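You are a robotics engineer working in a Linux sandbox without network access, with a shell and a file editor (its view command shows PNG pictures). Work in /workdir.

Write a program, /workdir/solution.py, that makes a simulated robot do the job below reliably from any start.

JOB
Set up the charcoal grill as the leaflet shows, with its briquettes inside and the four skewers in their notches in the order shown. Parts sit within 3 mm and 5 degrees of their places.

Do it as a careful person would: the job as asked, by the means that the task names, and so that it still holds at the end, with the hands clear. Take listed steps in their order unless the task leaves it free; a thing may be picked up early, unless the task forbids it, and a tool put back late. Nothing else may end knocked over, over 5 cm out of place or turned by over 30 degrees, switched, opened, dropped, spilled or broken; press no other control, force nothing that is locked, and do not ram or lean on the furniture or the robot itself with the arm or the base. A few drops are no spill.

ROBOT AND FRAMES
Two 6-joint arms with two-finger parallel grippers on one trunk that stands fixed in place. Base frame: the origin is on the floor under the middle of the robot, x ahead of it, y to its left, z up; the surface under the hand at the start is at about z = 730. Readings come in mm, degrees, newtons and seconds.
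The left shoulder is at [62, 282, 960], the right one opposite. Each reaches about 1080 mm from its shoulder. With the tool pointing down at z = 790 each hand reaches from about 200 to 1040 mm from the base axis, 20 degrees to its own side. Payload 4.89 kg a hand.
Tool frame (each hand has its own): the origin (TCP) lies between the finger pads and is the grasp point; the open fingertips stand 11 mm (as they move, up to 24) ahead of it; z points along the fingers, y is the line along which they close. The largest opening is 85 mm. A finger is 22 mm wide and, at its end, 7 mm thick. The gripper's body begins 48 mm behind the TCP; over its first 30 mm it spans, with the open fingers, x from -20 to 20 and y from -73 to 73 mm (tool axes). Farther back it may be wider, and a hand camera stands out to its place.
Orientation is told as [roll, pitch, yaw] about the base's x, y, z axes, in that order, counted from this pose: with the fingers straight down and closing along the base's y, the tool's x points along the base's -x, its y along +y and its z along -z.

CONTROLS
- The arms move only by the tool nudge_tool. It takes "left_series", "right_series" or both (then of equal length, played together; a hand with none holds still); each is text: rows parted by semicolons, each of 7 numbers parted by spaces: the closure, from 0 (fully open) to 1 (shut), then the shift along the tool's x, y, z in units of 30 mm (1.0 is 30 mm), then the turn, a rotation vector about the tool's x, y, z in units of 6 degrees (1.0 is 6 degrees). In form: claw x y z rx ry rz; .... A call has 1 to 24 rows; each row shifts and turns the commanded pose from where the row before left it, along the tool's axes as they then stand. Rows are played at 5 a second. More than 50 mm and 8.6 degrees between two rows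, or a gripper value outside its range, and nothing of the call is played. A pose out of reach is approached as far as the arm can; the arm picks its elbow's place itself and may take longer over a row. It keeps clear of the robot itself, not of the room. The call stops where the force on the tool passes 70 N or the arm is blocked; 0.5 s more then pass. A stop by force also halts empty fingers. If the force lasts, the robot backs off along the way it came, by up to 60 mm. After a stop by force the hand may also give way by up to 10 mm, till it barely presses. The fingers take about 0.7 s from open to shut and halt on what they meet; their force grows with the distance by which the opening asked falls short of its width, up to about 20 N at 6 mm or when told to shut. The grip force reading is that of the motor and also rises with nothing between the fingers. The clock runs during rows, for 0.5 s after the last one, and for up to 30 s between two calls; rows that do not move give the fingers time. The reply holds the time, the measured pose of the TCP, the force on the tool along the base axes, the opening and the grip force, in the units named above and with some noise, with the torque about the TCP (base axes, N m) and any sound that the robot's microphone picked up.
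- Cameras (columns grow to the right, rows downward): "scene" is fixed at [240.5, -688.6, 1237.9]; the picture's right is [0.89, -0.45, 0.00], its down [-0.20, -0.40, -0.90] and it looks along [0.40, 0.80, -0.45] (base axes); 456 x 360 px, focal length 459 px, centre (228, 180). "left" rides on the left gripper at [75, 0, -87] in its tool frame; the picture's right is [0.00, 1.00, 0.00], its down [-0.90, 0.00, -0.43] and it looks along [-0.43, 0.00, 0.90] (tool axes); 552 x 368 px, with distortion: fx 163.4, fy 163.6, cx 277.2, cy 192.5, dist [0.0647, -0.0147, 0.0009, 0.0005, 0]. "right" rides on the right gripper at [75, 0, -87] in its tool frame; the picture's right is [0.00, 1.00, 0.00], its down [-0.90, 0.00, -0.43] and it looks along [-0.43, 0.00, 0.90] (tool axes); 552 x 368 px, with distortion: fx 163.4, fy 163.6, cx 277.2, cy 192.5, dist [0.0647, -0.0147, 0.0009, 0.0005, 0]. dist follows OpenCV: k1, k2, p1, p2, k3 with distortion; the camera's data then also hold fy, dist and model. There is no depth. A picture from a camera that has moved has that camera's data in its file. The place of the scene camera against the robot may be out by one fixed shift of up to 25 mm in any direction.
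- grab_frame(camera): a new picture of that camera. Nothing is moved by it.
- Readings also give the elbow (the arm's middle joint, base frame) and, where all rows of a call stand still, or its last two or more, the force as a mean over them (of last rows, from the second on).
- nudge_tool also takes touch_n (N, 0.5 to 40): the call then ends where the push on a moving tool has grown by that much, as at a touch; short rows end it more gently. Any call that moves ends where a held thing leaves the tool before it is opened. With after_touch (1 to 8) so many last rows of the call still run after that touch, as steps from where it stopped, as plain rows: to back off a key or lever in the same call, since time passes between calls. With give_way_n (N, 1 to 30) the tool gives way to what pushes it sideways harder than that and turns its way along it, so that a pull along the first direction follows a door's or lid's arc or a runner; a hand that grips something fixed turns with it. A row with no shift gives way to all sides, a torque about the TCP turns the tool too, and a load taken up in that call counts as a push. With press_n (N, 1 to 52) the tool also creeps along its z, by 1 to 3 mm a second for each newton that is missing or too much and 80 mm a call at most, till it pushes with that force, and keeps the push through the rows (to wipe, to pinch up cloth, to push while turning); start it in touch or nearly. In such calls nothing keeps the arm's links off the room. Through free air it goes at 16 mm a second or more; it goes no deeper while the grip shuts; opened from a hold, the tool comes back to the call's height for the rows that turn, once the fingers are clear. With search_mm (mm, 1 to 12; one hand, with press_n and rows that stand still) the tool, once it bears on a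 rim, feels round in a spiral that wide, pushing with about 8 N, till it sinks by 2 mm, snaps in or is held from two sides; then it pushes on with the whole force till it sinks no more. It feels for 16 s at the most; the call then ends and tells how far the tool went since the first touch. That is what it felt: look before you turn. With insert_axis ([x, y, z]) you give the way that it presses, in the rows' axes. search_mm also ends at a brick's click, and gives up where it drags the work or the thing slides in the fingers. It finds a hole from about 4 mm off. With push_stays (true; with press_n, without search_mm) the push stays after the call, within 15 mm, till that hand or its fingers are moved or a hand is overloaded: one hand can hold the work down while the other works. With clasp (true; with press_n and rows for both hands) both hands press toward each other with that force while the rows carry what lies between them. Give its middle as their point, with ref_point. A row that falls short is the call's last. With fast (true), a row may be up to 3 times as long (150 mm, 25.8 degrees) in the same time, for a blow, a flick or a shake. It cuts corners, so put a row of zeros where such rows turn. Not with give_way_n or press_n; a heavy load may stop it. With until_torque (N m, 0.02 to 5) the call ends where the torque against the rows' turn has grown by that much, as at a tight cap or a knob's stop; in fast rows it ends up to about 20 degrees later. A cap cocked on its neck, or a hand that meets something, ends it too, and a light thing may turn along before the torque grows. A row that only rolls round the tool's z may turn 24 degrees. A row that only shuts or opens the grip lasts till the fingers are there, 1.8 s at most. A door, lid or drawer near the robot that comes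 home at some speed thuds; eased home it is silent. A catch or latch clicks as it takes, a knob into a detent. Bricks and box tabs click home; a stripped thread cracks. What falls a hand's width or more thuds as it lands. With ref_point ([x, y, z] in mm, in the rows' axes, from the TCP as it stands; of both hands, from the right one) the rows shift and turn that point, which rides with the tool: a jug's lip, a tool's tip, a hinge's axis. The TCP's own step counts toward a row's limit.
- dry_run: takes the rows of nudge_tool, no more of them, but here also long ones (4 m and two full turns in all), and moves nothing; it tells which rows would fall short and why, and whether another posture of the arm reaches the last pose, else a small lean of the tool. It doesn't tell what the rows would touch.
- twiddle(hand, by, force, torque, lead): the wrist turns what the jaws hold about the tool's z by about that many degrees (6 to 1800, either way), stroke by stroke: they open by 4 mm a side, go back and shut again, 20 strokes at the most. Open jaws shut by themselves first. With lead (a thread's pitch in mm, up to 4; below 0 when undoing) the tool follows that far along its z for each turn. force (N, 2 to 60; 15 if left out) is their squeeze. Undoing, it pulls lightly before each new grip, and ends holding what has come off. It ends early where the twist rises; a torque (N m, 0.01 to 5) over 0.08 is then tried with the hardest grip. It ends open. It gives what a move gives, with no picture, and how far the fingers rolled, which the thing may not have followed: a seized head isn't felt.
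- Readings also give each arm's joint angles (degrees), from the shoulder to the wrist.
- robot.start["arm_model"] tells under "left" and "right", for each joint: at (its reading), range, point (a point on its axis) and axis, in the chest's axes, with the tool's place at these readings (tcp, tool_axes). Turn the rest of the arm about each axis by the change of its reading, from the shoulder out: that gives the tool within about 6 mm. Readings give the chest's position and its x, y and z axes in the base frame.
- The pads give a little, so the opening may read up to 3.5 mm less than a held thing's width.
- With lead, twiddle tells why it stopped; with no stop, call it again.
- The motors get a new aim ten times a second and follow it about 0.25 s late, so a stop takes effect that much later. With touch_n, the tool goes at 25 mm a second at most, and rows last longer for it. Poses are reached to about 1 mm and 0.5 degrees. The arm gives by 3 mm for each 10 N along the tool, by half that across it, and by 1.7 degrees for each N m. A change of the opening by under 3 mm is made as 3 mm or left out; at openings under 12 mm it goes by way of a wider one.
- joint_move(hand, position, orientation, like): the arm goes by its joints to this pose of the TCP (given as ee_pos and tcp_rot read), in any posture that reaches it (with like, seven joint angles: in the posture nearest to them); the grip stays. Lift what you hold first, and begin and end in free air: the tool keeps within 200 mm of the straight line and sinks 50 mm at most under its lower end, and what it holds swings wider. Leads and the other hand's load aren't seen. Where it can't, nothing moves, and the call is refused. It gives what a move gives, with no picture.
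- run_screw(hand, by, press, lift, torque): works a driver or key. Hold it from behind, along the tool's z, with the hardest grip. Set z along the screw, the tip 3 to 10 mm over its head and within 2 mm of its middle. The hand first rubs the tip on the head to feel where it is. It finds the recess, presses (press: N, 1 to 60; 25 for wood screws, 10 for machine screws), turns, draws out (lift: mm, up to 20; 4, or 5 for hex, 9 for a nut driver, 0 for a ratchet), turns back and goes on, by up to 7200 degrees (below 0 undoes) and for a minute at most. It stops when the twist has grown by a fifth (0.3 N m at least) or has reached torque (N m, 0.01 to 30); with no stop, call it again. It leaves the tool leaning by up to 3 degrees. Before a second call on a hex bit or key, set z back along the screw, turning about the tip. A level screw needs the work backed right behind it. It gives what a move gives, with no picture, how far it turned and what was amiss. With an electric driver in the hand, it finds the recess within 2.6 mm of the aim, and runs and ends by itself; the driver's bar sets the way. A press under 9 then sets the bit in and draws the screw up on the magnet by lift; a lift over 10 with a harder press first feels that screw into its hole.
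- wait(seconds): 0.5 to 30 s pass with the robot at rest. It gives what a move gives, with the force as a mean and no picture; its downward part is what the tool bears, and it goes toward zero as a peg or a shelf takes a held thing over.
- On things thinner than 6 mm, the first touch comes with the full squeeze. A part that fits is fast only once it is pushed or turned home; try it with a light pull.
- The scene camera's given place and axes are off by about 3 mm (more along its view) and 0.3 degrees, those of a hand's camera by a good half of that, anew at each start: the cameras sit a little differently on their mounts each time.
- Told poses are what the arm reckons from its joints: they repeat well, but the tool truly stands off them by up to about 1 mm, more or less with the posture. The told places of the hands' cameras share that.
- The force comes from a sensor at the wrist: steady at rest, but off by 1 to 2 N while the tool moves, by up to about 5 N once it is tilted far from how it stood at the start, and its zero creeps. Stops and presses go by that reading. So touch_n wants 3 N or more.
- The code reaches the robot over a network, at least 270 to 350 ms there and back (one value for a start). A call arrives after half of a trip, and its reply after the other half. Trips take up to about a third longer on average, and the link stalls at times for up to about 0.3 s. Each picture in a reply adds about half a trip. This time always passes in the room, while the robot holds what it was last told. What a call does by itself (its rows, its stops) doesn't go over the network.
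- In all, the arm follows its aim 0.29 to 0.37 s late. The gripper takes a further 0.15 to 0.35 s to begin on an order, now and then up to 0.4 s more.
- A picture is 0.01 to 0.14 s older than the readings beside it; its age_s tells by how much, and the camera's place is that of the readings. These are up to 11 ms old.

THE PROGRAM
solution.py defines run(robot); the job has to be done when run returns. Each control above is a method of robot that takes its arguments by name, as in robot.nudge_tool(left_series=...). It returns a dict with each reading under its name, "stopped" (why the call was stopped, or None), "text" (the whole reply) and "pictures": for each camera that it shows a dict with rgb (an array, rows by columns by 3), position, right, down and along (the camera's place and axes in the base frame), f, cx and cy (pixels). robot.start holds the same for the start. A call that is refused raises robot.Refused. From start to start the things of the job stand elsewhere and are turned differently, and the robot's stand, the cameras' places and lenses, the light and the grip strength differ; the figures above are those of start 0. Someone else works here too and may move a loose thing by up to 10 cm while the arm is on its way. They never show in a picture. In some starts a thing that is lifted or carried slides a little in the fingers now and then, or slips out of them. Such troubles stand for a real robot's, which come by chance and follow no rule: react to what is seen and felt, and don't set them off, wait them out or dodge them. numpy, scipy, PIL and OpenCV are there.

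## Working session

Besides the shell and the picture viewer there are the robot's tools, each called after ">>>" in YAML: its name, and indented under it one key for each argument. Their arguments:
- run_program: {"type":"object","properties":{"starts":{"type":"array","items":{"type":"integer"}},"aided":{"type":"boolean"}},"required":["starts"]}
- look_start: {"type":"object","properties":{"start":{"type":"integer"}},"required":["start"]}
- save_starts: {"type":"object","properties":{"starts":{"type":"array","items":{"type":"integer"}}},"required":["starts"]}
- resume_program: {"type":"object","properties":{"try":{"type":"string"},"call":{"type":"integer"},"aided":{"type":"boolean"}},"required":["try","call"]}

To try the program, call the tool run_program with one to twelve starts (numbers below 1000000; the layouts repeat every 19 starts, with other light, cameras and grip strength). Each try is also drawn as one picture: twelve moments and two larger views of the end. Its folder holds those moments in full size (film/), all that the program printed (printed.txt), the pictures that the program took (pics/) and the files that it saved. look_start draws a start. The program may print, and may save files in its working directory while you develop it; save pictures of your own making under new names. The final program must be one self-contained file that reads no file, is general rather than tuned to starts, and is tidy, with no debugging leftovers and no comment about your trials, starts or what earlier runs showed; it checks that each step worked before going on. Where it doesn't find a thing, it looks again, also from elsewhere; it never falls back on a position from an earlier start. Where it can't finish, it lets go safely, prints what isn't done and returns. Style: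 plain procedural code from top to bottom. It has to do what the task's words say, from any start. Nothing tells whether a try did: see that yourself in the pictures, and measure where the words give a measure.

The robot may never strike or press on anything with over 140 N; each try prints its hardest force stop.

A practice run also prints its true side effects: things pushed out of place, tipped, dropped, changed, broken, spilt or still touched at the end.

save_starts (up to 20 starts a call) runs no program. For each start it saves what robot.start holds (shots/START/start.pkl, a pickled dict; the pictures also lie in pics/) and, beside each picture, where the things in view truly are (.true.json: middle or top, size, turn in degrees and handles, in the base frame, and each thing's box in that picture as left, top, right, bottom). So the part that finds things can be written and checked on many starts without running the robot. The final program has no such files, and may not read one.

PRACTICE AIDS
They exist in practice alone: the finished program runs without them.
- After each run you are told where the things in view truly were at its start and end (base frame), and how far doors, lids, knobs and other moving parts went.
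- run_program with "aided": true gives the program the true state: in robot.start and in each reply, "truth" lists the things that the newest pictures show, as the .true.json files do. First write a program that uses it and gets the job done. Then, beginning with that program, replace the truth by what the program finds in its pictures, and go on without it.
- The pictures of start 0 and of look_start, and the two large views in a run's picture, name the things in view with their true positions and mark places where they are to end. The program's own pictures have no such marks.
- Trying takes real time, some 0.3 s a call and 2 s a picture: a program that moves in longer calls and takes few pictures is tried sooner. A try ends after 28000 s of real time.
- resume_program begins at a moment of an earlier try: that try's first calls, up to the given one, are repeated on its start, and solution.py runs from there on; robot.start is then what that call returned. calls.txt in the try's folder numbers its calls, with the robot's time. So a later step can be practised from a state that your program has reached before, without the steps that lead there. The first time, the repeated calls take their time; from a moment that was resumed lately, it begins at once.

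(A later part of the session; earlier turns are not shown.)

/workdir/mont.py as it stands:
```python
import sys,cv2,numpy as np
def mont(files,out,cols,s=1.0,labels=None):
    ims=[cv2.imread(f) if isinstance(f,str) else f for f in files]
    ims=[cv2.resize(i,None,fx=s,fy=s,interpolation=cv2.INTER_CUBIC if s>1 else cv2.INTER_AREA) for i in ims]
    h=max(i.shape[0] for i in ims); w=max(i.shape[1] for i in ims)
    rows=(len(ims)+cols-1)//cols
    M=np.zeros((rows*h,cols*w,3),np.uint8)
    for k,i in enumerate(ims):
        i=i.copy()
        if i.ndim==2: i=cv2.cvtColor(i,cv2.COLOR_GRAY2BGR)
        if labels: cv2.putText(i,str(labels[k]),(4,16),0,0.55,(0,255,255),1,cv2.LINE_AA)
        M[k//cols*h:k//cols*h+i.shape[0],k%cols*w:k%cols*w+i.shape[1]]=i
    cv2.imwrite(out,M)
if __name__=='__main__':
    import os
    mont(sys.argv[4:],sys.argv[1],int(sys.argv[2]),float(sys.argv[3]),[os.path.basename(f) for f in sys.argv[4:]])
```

View /workdir/tmp/a.png

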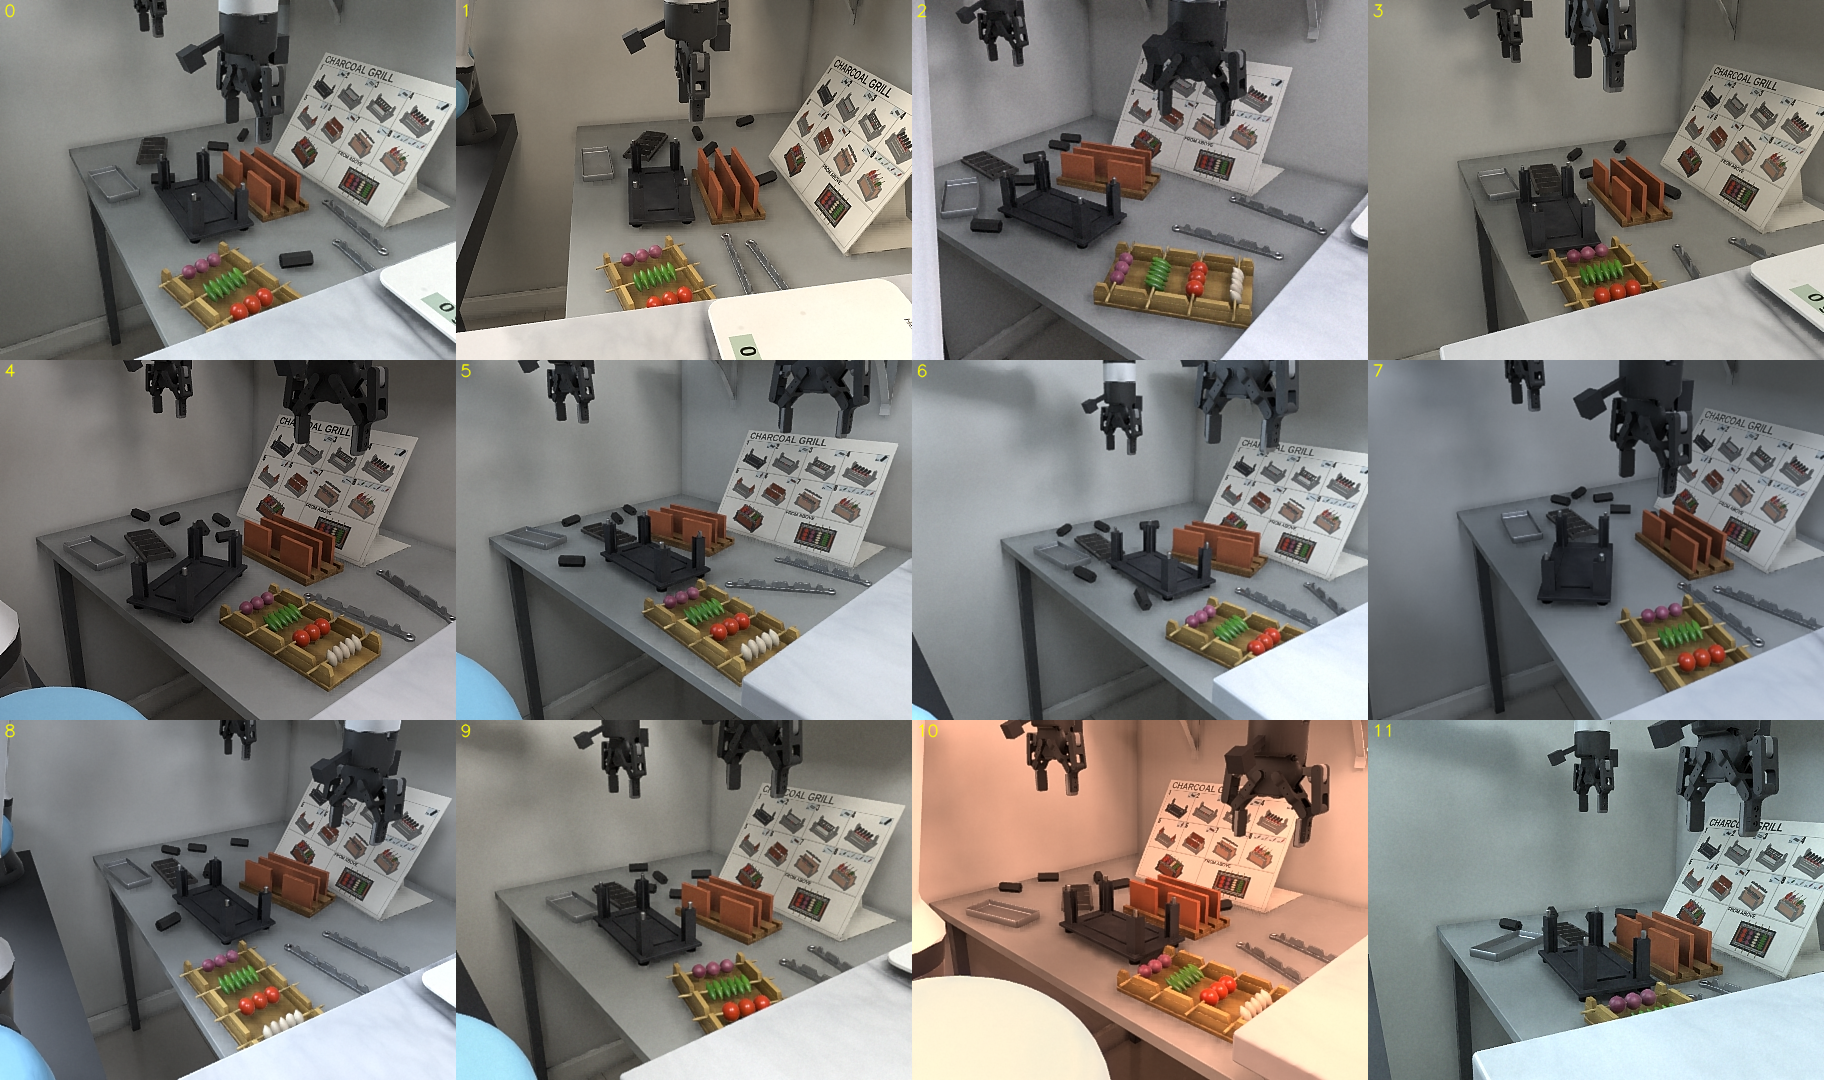

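View /workdir/tmp/b.png

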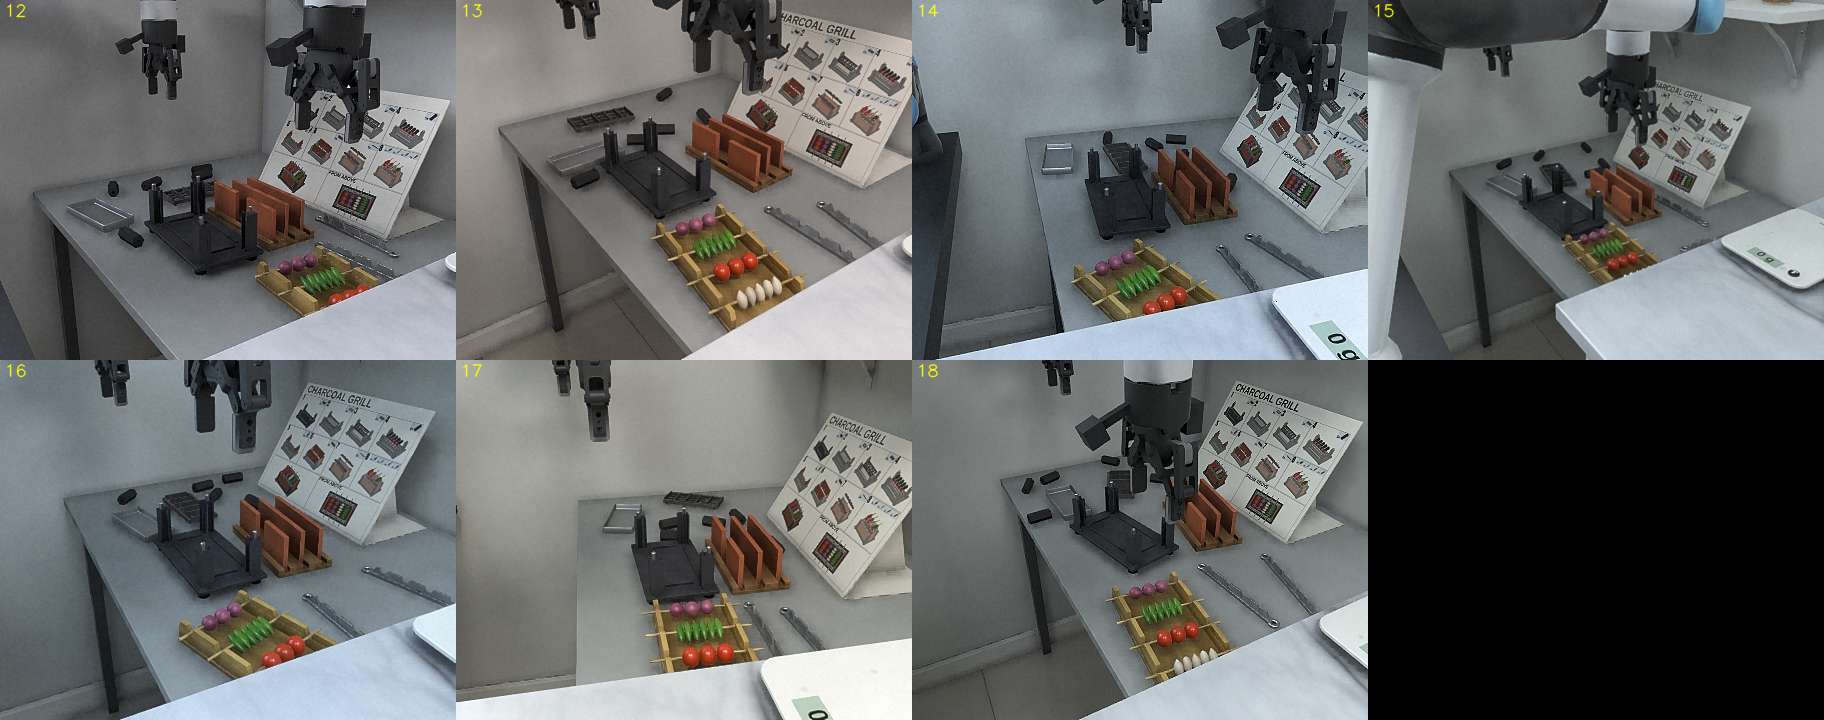

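```bash
cd /workdir; cat > lib0.py <<'E'
import numpy as np, cv2, pickle
from scipy.spatial.transform import Rotation as Rot
R0=np.diag([-1.,1.,-1.])
def rot_of(rpy): return Rot.from_euler('xyz',rpy,degrees=True).as_matrix()@R0
S={}
def note(r):
    S['r']=r
    return r
def pose(h):
    r=S['r']; return np.array(r[h+'_ee_pos'],float), rot_of(r[h+'_tcp_rot'])
def rows_to(p0,R0_,p1,R1,claw,step=40,ang=8):
    rv=Rot.from_matrix(R0_.T@R1).as_rotvec()
    n=int(max(1,np.ceil(np.linalg.norm(p1-p0)/step),np.ceil(np.degrees(np.linalg.norm(rv))/ang)))
    rows=[];R=R0_
    for i in range(n):
        d=R.T@(p1-p0)/n/30
        rows.append([claw,*d,*(np.degrees(rv)/n/6)])
        R=R@Rot.from_rotvec(rv/n).as_matrix()
    return rows
def txt(rows): return '; '.join(' '.join('%.4f'%v for v in r) for r in rows)
def move(robot,h,p,rpy,claw=0,step=40,**kw):
    p0,Ra=pose(h)
    rows=rows_to(p0,Ra,np.array(p,float),rot_of(rpy),claw,step)
    for i in range(0,len(rows),24):
        r=note(robot.nudge_tool(**{h+'_series':txt(rows[i:i+24])},**kw))
    print('move',h,np.round(p,1),rpy,'->',r[h+'_ee_pos'],r[h+'_tcp_rot'],r['stopped'],list(r.get('pictures',{})),r['time_s'],r[h+'_force'])
    return r
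def snap(robot,h,name):
    r=robot.grab_frame(camera=h)
    pic=r['pictures'][h]
    pickle.dump((pic,{k:v for k,v in S['r'].items() if k!='pictures'}),open(name+'.pkl','wb'))
    cv2.imwrite(name+'.png',pic['rgb'][...,::-1])
    return r
def cam_at(robot,h,target,dist,rpy,claw=0):
    R=rot_of(rpy); al=R@np.array([-0.43,0,0.903]); c=np.array(target)-dist*al
    return move(robot,h,c-R@np.array([75,0,-87]),rpy,claw)
E
cat lib0.py > solution.py; cat >> solution.py <<'E'
def run(robot):
    note(robot.start)
    print(robot.start.get('truth'))
    r=move(robot,'right',[538,-200,1012],[0,0,0]); print(r['text']); print(r.keys())
    r=snap(robot,'right','a0'); print(r['text']); print(r.keys())
    # base
    move(robot,'left',[600,102,950],[0,0,0]); snap(robot,'left','base_a')
    move(robot,'left',[640,102,900],[0,25,0]); snap(robot,'left','base_b')
    move(robot,'left',[600,190,870],[0,0,0]); snap(robot,'left','base_c')
    move(robot,'left',[573,102,870],[0,0,-90]); snap(robot,'left','base_d')
    move(robot,'left',[573,40,870],[0,0,-90]); snap(robot,'left','base_e')
    move(robot,'left',[573,102,950],[0,0,0])
    # leaflet
    move(robot,'left',[800,110,980],[0,-30,0]); snap(robot,'left','leaf_a')
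    move(robot,'left',[850,110,930],[0,-20,0]); snap(robot,'left','leaf_b')
    move(robot,'left',[850,10,930],[0,-20,0]); snap(robot,'left','leaf_c')
    move(robot,'left',[870,10,860],[0,-20,0]); snap(robot,'left','leaf_d')
    move(robot,'left',[850,10,950],[0,-20,0])
    move(robot,'left',[720,110,950],[0,0,0])
    move(robot,'left',[720,110,860],[0,0,0]); snap(robot,'left','wall_a')
    move(robot,'left',[720,110,950],[0,0,0])
    move(robot,'left',[600,450,950],[0,0,-23])
    move(robot,'left',[610,440,790],[0,0,-23]); snap(robot,'left','grate_a')
    move(robot,'left',[560,460,780],[0,0,-23]); snap(robot,'left','grate_b')
    move(robot,'left',[583,450,800],[0,0,-23])
    move(robot,'left',[583,450,790],[0,0,67]); snap(robot,'left','grate_c')
    move(robot,'left',[583,450,900],[0,0,0])
    move(robot,'left',[470,304,900],[0,0,5])
    move(robot,'left',[470,304,790],[0,0,5]); snap(robot,'left','pan_a')
    move(robot,'left',[470,304,900],[0,0,5])
    move(robot,'left',[755,392,900],[0,0,0])
    move(robot,'left',[785,392,780],[0,0,0]); snap(robot,'left','briq_a')
    move(robot,'left',[600,400,1000],[0,0,0])
    # right side
    move(robot,'right',[530,-200,870],[0,0,13]); snap(robot,'right','sk_a')
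    move(robot,'right',[530,-170,815],[0,0,13]); snap(robot,'right','sk_b')
    move(robot,'right',[530,-200,900],[0,0,0])
    move(robot,'right',[770,-200,900],[0,0,0]); snap(robot,'right','rail_a')
    move(robot,'right',[790,-230,780],[0,0,-4]); snap(robot,'right','rail_b')
    move(robot,'right',[730,-200,770],[0,-15,-4]); snap(robot,'right','rail_c')
    move(robot,'right',[770,-200,1000],[0,0,0])
E
```

```text
(no output)
```

>>> run_program:
  starts: [0]
  aided: true

```text
start 0: the program ran to its end; ended at 78 s after 55 calls; force stops 0; side effects: none; picture: runs/003_start0/film.png
truly, at the start (base frame, mm): grill base middle [573.0, 102.0, 781.0], turned -92.0 degrees; ash pan middle [435.0, 304.0, 739.0], turned 95.0 degrees; fire grate middle [583.0, 450.0, 740.0], turned 67.0 degrees; charcoal briquette middle [647.0, -148.0, 742.0], turned 74.0 degrees; charcoal briquette middle [755.0, 392.0, 742.0], turned 50.0 degrees; charcoal briquette middle [861.0, 439.0, 742.0], turned 138.0 degrees; charcoal briquette middle [791.0, 266.0, 742.0], turned 122.0 degrees; charcoal briquette middle [548.0, 268.0, 742.0], turned -115.0 degrees; long clay wall middle [725.0, 110.0, 773.0], turned -90.0 degrees; short clay wall middle [685.0, 170.0, 773.0], turned -90.0 degrees; long clay wall middle [765.0, 110.0, 773.0], turned -90.0 degrees; short clay wall middle [685.0, 50.0, 773.0], turned -90.0 degrees; notched rail middle [823.0, -93.0, 739.0], turned -97.0 degrees; notched rail middle [748.0, -230.0, 739.0], turned -94.0 degrees; tomato skewer middle [510.0, -230.0, 758.0], turned -77.0 degrees; shallot skewer middle [483.0, -109.0, 758.0], turned -77.0 degrees
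truly, at the end (base frame, mm): grill base middle [573.0, 102.0, 781.0], turned -92.0 degrees; ash pan middle [435.0, 304.0, 739.0], turned 95.0 degrees; fire grate middle [583.0, 450.0, 740.0], turned 67.0 degrees; charcoal briquette middle [647.0, -148.0, 742.0], turned 74.0 degrees; charcoal briquette middle [755.0, 392.0, 742.0], turned 50.0 degrees; charcoal briquette middle [861.0, 439.0, 742.0], turned 138.0 degrees; charcoal briquette middle [791.0, 266.0, 742.0], turned 122.0 degrees; charcoal briquette middle [548.0, 268.0, 742.0], turned -115.0 degrees; long clay wall middle [725.0, 110.0, 773.0], turned -90.0 degrees; short clay wall middle [685.0, 170.0, 773.0], turned -90.0 degrees; long clay wall middle [765.0, 110.0, 773.0], turned -90.0 degrees; short clay wall middle [685.0, 50.0, 773.0], turned -90.0 degrees; notched rail middle [823.0, -93.0, 739.0], turned -97.0 degrees; notched rail middle [748.0, -230.0, 739.0], turned -94.0 degrees; tomato skewer middle [510.0, -230.0, 758.0], turned -77.0 degrees; shallot skewer middle [483.0, -109.0, 758.0], turned -77.0 degrees
left [720 110 860] [0, 0, 0] -> [719.1, 109.0, 860.8] [-0.2, 0.3, 0.4] None [] 31.6 [-0.3, 0.7, -0.2]
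move left [720 110 950] [0, 0, 0] -> [720.4, 109.9, 949.5] [0.2, -0.2, 0.0] None [] 33.7 [0.1, 0.0, -0.7]
move left [600 450 950] [0, 0, -23] -> [600.4, 447.4, 949.0] [-0.3, 0.4, -23.3] None [] 36.6 [0.6, 0.5, 0.3]
move left [610 440 790] [0, 0, -23] -> [601.8, 435.4, 936.9] [-0.3, 0.6, -23.1] stopped in row 3 (left hand): the arm was blocked (forearm on something outside); the commanded pose is now the measured one [] 38.7 [0.4, 1.2, 0.2]
move left [560 460 780] [0, 0, -23] -> [570.5, 440.3, 818.8] [0.0, 0.5, -23.3] stopped in row 5 (left hand): the arm was blocked; the commanded pose is now the measured one [] 41.9 [0.1, -0.1, -0.4]
move left [583 450 800] [0, 0, -23] -> [582.5, 449.8, 800.0] [-0.2, 0.0, -22.8] None [] 43.6 [-0.2, 0.0, 0.6]
move left [583 450 790] [0, 0, 67] -> [583.3, 449.7, 790.2] [0.0, -0.1, 67.0] None [] 47.0 [-0.3, 0.4, 0.2]
move left [583 450 900] [0, 0, 0] -> [582.2, 449.0, 900.0] [-0.2, 0.0, -0.3] None [] 50.3 [0.5, -0.2, 0.1]
move left [470 304 900] [0, 0, 5] -> [470.3, 305.0, 899.8] [0.3, -0.1, 5.3] None [] 52.3 [0.4, 0.4, 0.1]
move left [470 304 790] [0, 0, 5] -> [470.7, 303.8, 789.6] [0.0, 0.1, 4.8] None [] 54.0 [0.2, 0.4, 0.5]
move left [470 304 900] [0, 0, 5] -> [469.0, 304.2, 900.3] [-0.1, -0.2, 4.8] None [] 56.0 [-0.6, 0.4, -0.4]
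move left [755 392 900] [0, 0, 0] -> [755.6, 392.8, 899.2] [-0.3, 0.2, 0.4] None [] 58.6 [-0.1, 0.0, -0.6]
move left [785 392 780] [0, 0, 0] -> [784.5, 392.4, 779.2] [0.2, 0.1, -0.1] None [] 60.3 [-0.2, 0.0, -0.1]
move left [ 600  400 1000] [0, 0, 0] -> [600.2, 400.8, 1000.0] [0.2, -0.2, -0.1] None [] 63.3 [0.2, 0.2, 0.0]
move right [ 530 -200  870] [0, 0, 13] -> [530.0, -200.1, 870.3] [0.1, -0.1, 13.1] None [] 65.1 [0.3, 0.0, 0.0]
move right [ 530 -170  815] [0, 0, 13] -> [530.3, -169.9, 814.8] [-0.1, 0.1, 13.1] None [] 66.9 [0.3, 0.2, -0.2]
move right [ 530 -200  900] [0, 0, 0] -> [529.4, -200.1, 900.1] [0.3, -0.4, -0.4] None [] 69.0 [0.1, 0.3, -0.4]
move right [ 770 -200  900] [0, 0, 0] -> [770.6, -199.5, 897.8] [0.0, 0.3, 0.1] None [] 71.4 [0.1, 0.1, -0.2]
move right [ 790 -230  780] [0, 0, -4] -> [789.5, -230.1, 780.3] [-0.5, 0.1, -3.8] None [] 73.6 [0.4, 0.0, -0.1]
move right [ 730 -200  770] [0, -15, -4] -> [730.7, -200.2, 770.4] [0.3, -15.1, -4.3] None [] 75.6 [-0.1, 0.7, -0.4]
move right [ 770 -200 1000] [0, 0, 0] -> [769.2, -199.9, 1000.7] [0.0, -0.1, 0.2] None [] 78.3 [0.0, 0.2, -0.3]
```

```bash
cd /workdir; ls runs/003_start0 runs/003_start0/*/ | head -120; head -c 6000 runs/003_start0/printed.txt | tail -c 3800; cat runs/003_start0/calls.txt | cut -c1-150 | head -8
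```

```text
runs/003_start0:
a0.pkl
a0.png
base_a.pkl
base_a.png
base_b.pkl
base_b.png
base_c.pkl
base_c.png
base_d.pkl
base_d.png
base_e.pkl
base_e.png
briq_a.pkl
briq_a.png
calls.txt
film
film.png
grate_a.pkl
grate_a.png
grate_b.pkl
grate_b.png
grate_c.pkl
grate_c.png
leaf_a.pkl
leaf_a.png
leaf_b.pkl
leaf_b.png
leaf_c.pkl
leaf_c.png
leaf_d.pkl
leaf_d.png
pan_a.pkl
pan_a.png
pics
printed.txt
rail_a.pkl
rail_a.png
rail_b.pkl
rail_b.png
rail_c.pkl
rail_c.png
sk_a.pkl
sk_a.png
sk_b.pkl
sk_b.png
solution.py
wall_a.pkl
wall_a.png

runs/003_start0/film/:
00_0s.png
01_6s.png
02_18s.png
03_24s.png
04_30s.png
05_37s.png
06_47s.png
07_52s.png
08_59s.png
09_65s.png
10_78s.png
11_78s.png

runs/003_start0/pics/:
000_left.json
000_left.png
000_right.json
000_right.png
000_scene.json
000_scene.png
002_right.json
002_right.png
004_left.json
004_left.png
007_left.json
007_left.png
009_left.json
009_left.png
012_left.json
012_left.png
014_left.json
014_left.png
018_left.json
018_left.png
020_left.json
020_left.png
023_left.json
023_left.png
025_left.json
025_left.png
030_left.json
030_left.png
035_left.json
035_left.png
038_left.json
038_left.png
042_left.json
042_left.png
047_left.json
047_left.png
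052_left.json
052_left.png
056_right.json
056_right.png
058_right.json
058_right.png
062_right.json
062_right.png
064_right.json
064_right.png
066_right.json
066_right.png
'centre': [483.0, -109.0, 758.0], 'size': [25.0, 170.0, 25.0], 'yaw': -77.0, 'tilt': 23, 'foot_top_z': [741.0, 774.0]}]
move right [ 538 -200 1012] [0, 0, 0] -> [538.1, -199.5, 1012.1] [0.2, 0.0, -0.1] None [] 1.2 [-0.1, 0.2, -0.2]
time_s: 1.2
left_ee_pos: [552.5, 293.7, 1084.5]
left_tcp_rot: [0.0, 0.0, 0.0]
left_force: [0.1, -0.2, 0.2]
left_ft_torque: [0.03, 0.02, 0.0]
left_grip_width: 85.3
left_grasp_force: 0.2
left_joint angles: [-0.9, 0.4, 0.0, 98.2, 98.6, 90.0, -0.9]
left_elbow: [62.9, 413.1, 1385.0]
right_ee_pos: [538.1, -199.5, 1012.1]
right_tcp_rot: [0.2, 0.0, -0.1]
right_force: [-0.1, 0.2, -0.2]
right_ft_torque: [-0.01, 0.02, -0.01]
right_grip_width: 85.3
right_grasp_force: 0.1
right_joint angles: [10.0, 5.2, 0.0, 104.0, 109.2, 89.8, 10.0]
right_elbow: [97.0, -405.9, 1383.0]
right joints allow a turn about the tool's z of: [160.0, -180.0]
chest position: [-0.0, 0.1, 960.1]
chest axes: [[1.0, 0.0, 0.0], [0.0, 1.0, 0.0], [0.0, 0.0, 1.0]]
dict_keys(['stopped', 'text', 'time_s', 'left_ee_pos', 'left_tcp_rot', 'left_force', 'left_ft_torque', 'left_grip_width', 'left_grasp_force', 'left_joint angles', 'left_elbow', 'right_ee_pos', 'right_tcp_rot', 'right_force', 'right_ft_torque', 'right_grip_width', 'right_grasp_force', 'right_joint angles', 'right_elbow', "right joints allow a turn about the tool's z of", 'chest position', 'chest axes', 'truth', 'pictures'])
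taken
dict_keys(['stopped', 'text', 'taken', 'truth', 'pictures'])
move left [600 102 950] [0, 0, 0] -> [599.5, 102.1, 949.3] [0.2, 0.1, 0.0] None [] 3.9 [0.6, 0.0, 0.1]
move left [640 102 900] [0, 25, 0] -> [639.7, 102.2, 900.5] [-0.2, 24.7, -0.1] None [] 6.1 [-1.5, 0.1, 0.0]
move left [600 190 870] [0, 0, 0] -> [600.3, 190.0, 870.5] [-0.1, 0.3, 0.0] None [] 8.4 [-0.1, 0.2, 0.4]
move left [573 102 870] [0, 0, -90] -> [572.9, 101.7, 870.2] [0.4, 0.2, -89.9] None [] 12.2 [0.5, 0.3, -0.2]
move left [573  40 870] [0, 0, -90] -> [573.1, 40.1, 869.3] [-0.4, 0.1, -90.2] None [] 14.0 [0.5, 0.7, -0.1]
move left [573 102 950] [0, 0, 0] -> [572.3, 102.6, 949.9] [-0.3, 0.0, 0.2] None [] 17.9 [-0.6, 0.1, -1.0]
move left [800 110 980] [0, -30, 0] -> [800.4, 110.1, 980.0] [0.3, -29.7, -0.2] None [] 20.2 [1.4, 1.7, 1.0]
move left [850 110 930] [0, -20, 0] -> [849.7, 109.7, 930.3] [0.0, -20.4, 0.0] None [] 22.1 [0.8, 1.7, -0.1]
move left [850  10 930] [0, -20, 0] -> [850.0, 9.9, 930.7] [0.2, -20.0, -0.1] None [] 24.1 [1.8, 1.2, 1.0]
move left [870  10 860] [0, -20, 0] -> [870.8, 9.5, 860.5] [-0.4, -19.9, 0.1] None [] 25.9 [1.8, 0.2, 0.8]
move left [850  10 950] [0, -20, 0] -> [849.2, 9.9, 948.6] [0.2, -19.9, -0.2] None [] 28.0 [1.2, 1.2, 0.8]
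move left [720 110 950] [0, 0, 0] -> [719.9, 110.4, 949.8] [0.0, -0.5, -0.1] None [] 30.0 [0.6, -0.1, 0.3]
move left [720 110 860] [0, 0, 0] -> [719.1, 109.0, 860.8] [-0.2, 0.3, 0.4] None [] 31.6 [-0.3, 0.7, -0.2]
move left [720 110 950] [0, 0, 0] -> [720.4, 109.9, 949.5] [0.2, -0.2, 0.0] None [] 33.7 [0.1, 0.0, -0.7]
move left [600 450 950] [0, 0, -23] -> [600.4, 447.4, 949.0] [-0.3, 0.4, -23.3] None [] 36.6 [0.6, 0.5, 0.3]
move left [610 440 790] [0, 0, -23] -> [601.8, 435.4, 936.9] [-0.3, 0.6, -23.1] stopped in row 3 (left hand): the arm was blocked (forearm on something outside); the commanded pose is now the measured one [] 38.7 [0.4, 1.2, 0.2]
move left [560 460 780] [0, 0, -23] -> [570.5, 440.3, 818.8] [0.0, 0.5, -23.3] stopped in row 5 (left hand): the arm was blocked; the commanded pose is now the measured one [] 41.9 [0.1, -0.1, -0.4]
move left [583 450 800] [0, 0, -23] -> [582.5, 449.8, 800.0] [-0.2, 0.0, -22.8] None [] 43.6 [-0.2, 0.0, 0.6]
move left [583 450 790] [0, 0, 67] -> [583.3, 449.7, 790.2] [0.0, -0.1, 67.0] None [] 47.0 [-0.3, 0.4, 0.2]
move left [583 450 900] [0, 0, 0] -> [582.2, 449.0, 900.0] [-0.2, 0.0, -0.3] None [] 50.3 [01 1.2 s nudge_tool
2 1.6 s grab_frame
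3 3.9 s nudge_tool
4 4.2 s grab_frame
5 6.1 s nudge_tool
6 6.5 s grab_frame
7 8.4 s nudge_tool
8 8.7 s grab_frame
```

View /workdir/runs/003_start0/film.png

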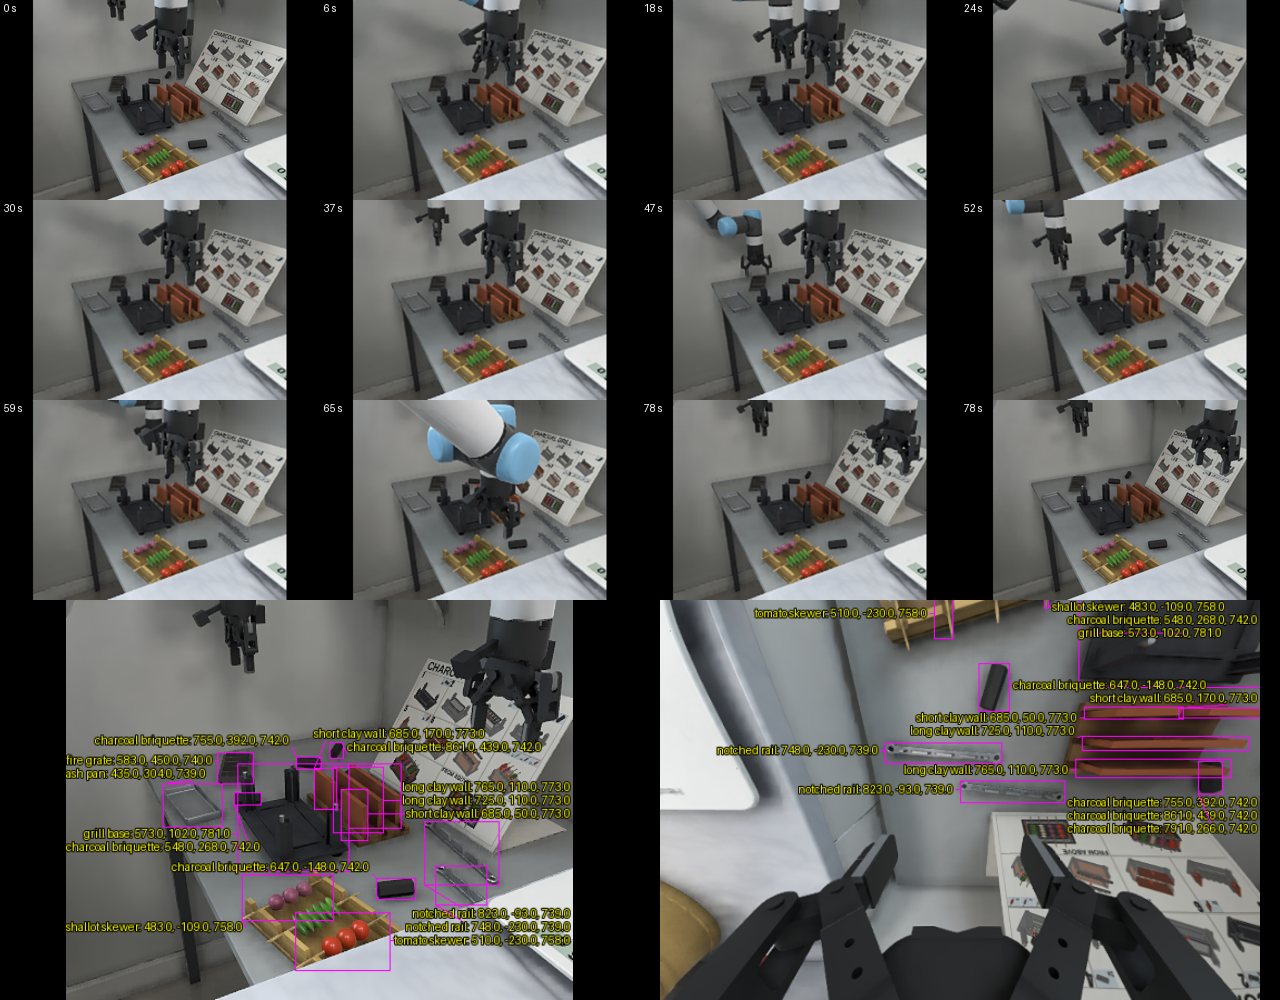

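```bash
cd /workdir; R=runs/003_start0; python3 mont.py tmp/a.png 2 1.7 $R/leaf_a.png $R/leaf_b.png $R/leaf_c.png $R/leaf_d.png;  python3 mont.py tmp/b.png 2 1.7 $R/base_b.png $R/base_c.png $R/base_d.png $R/base_e.png
```

```text
(no output)
```

View /workdir/tmp/a.png

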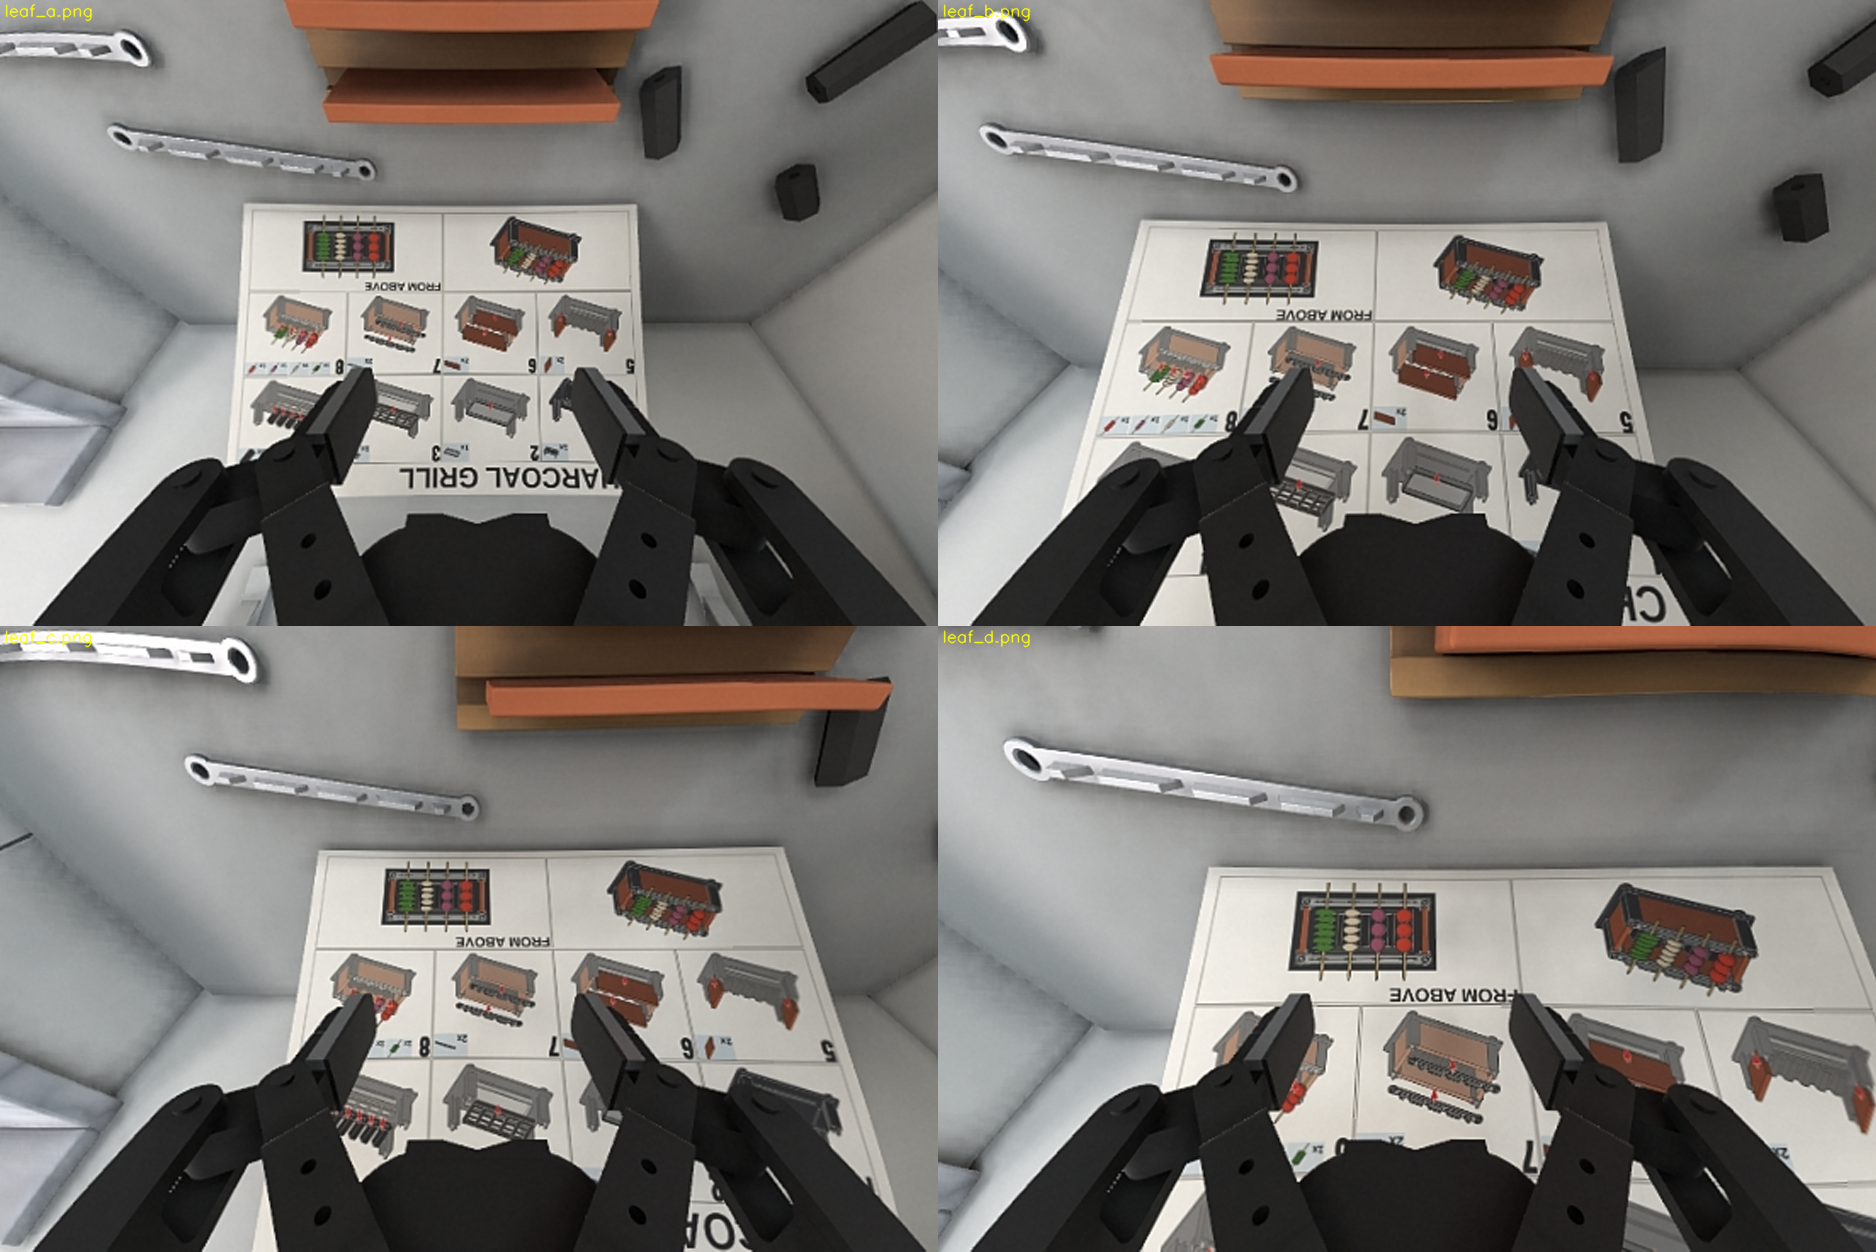

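View /workdir/tmp/b.png

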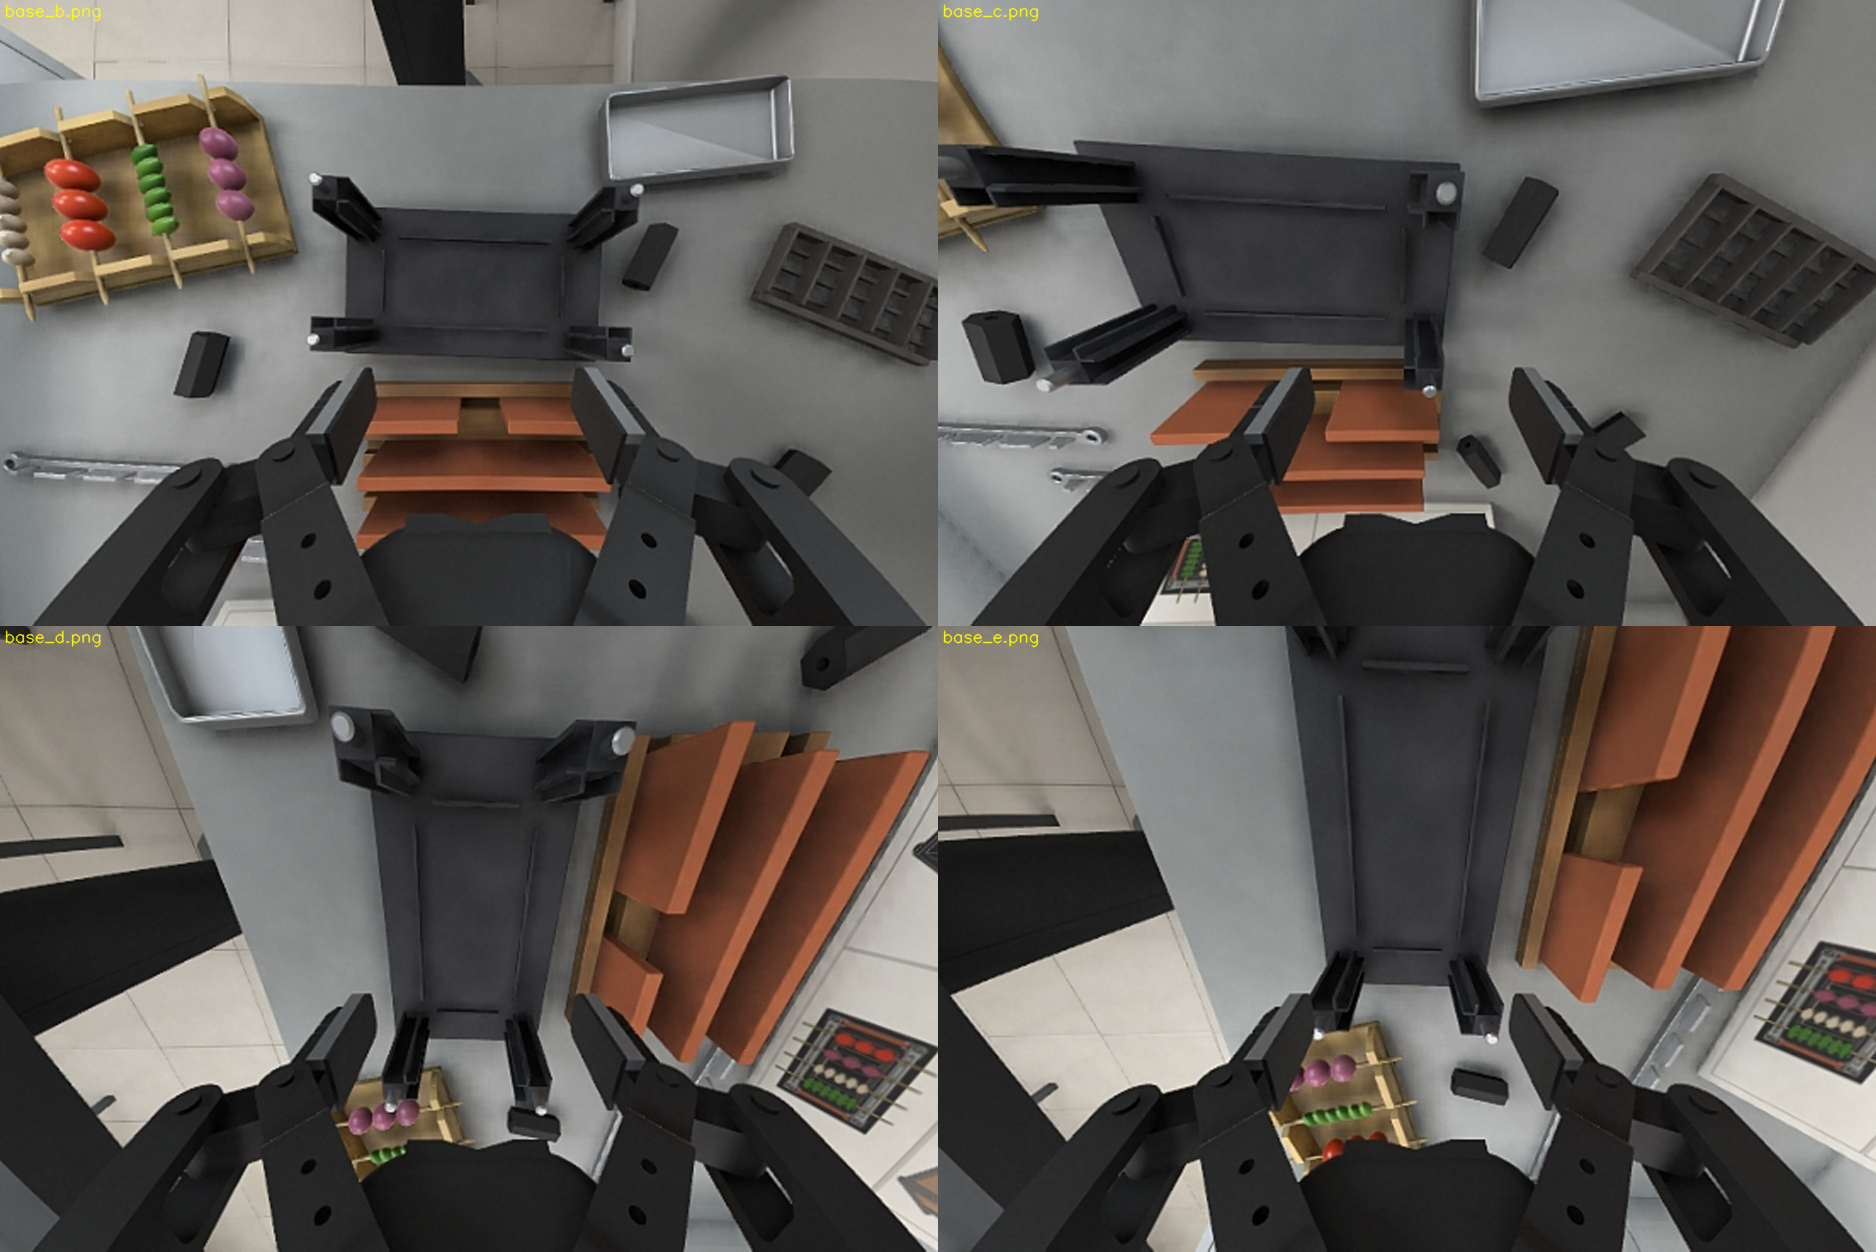

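```bash
cd /workdir; R=runs/003_start0; python3 - <<'E'
from mont import *
R='runs/003_start0/'
n=['grate_b','grate_c','pan_a','briq_a','sk_a','sk_b','rail_b','rail_c']
ims=[cv2.imread(R+k+'.png')[0:260,40:512] for k in n]
mont(ims[:4],'tmp/a.png',2,1.9,n[:4]); mont(ims[4:],'tmp/b.png',2,1.9,n[4:])
E
```

```text
(no output)
```

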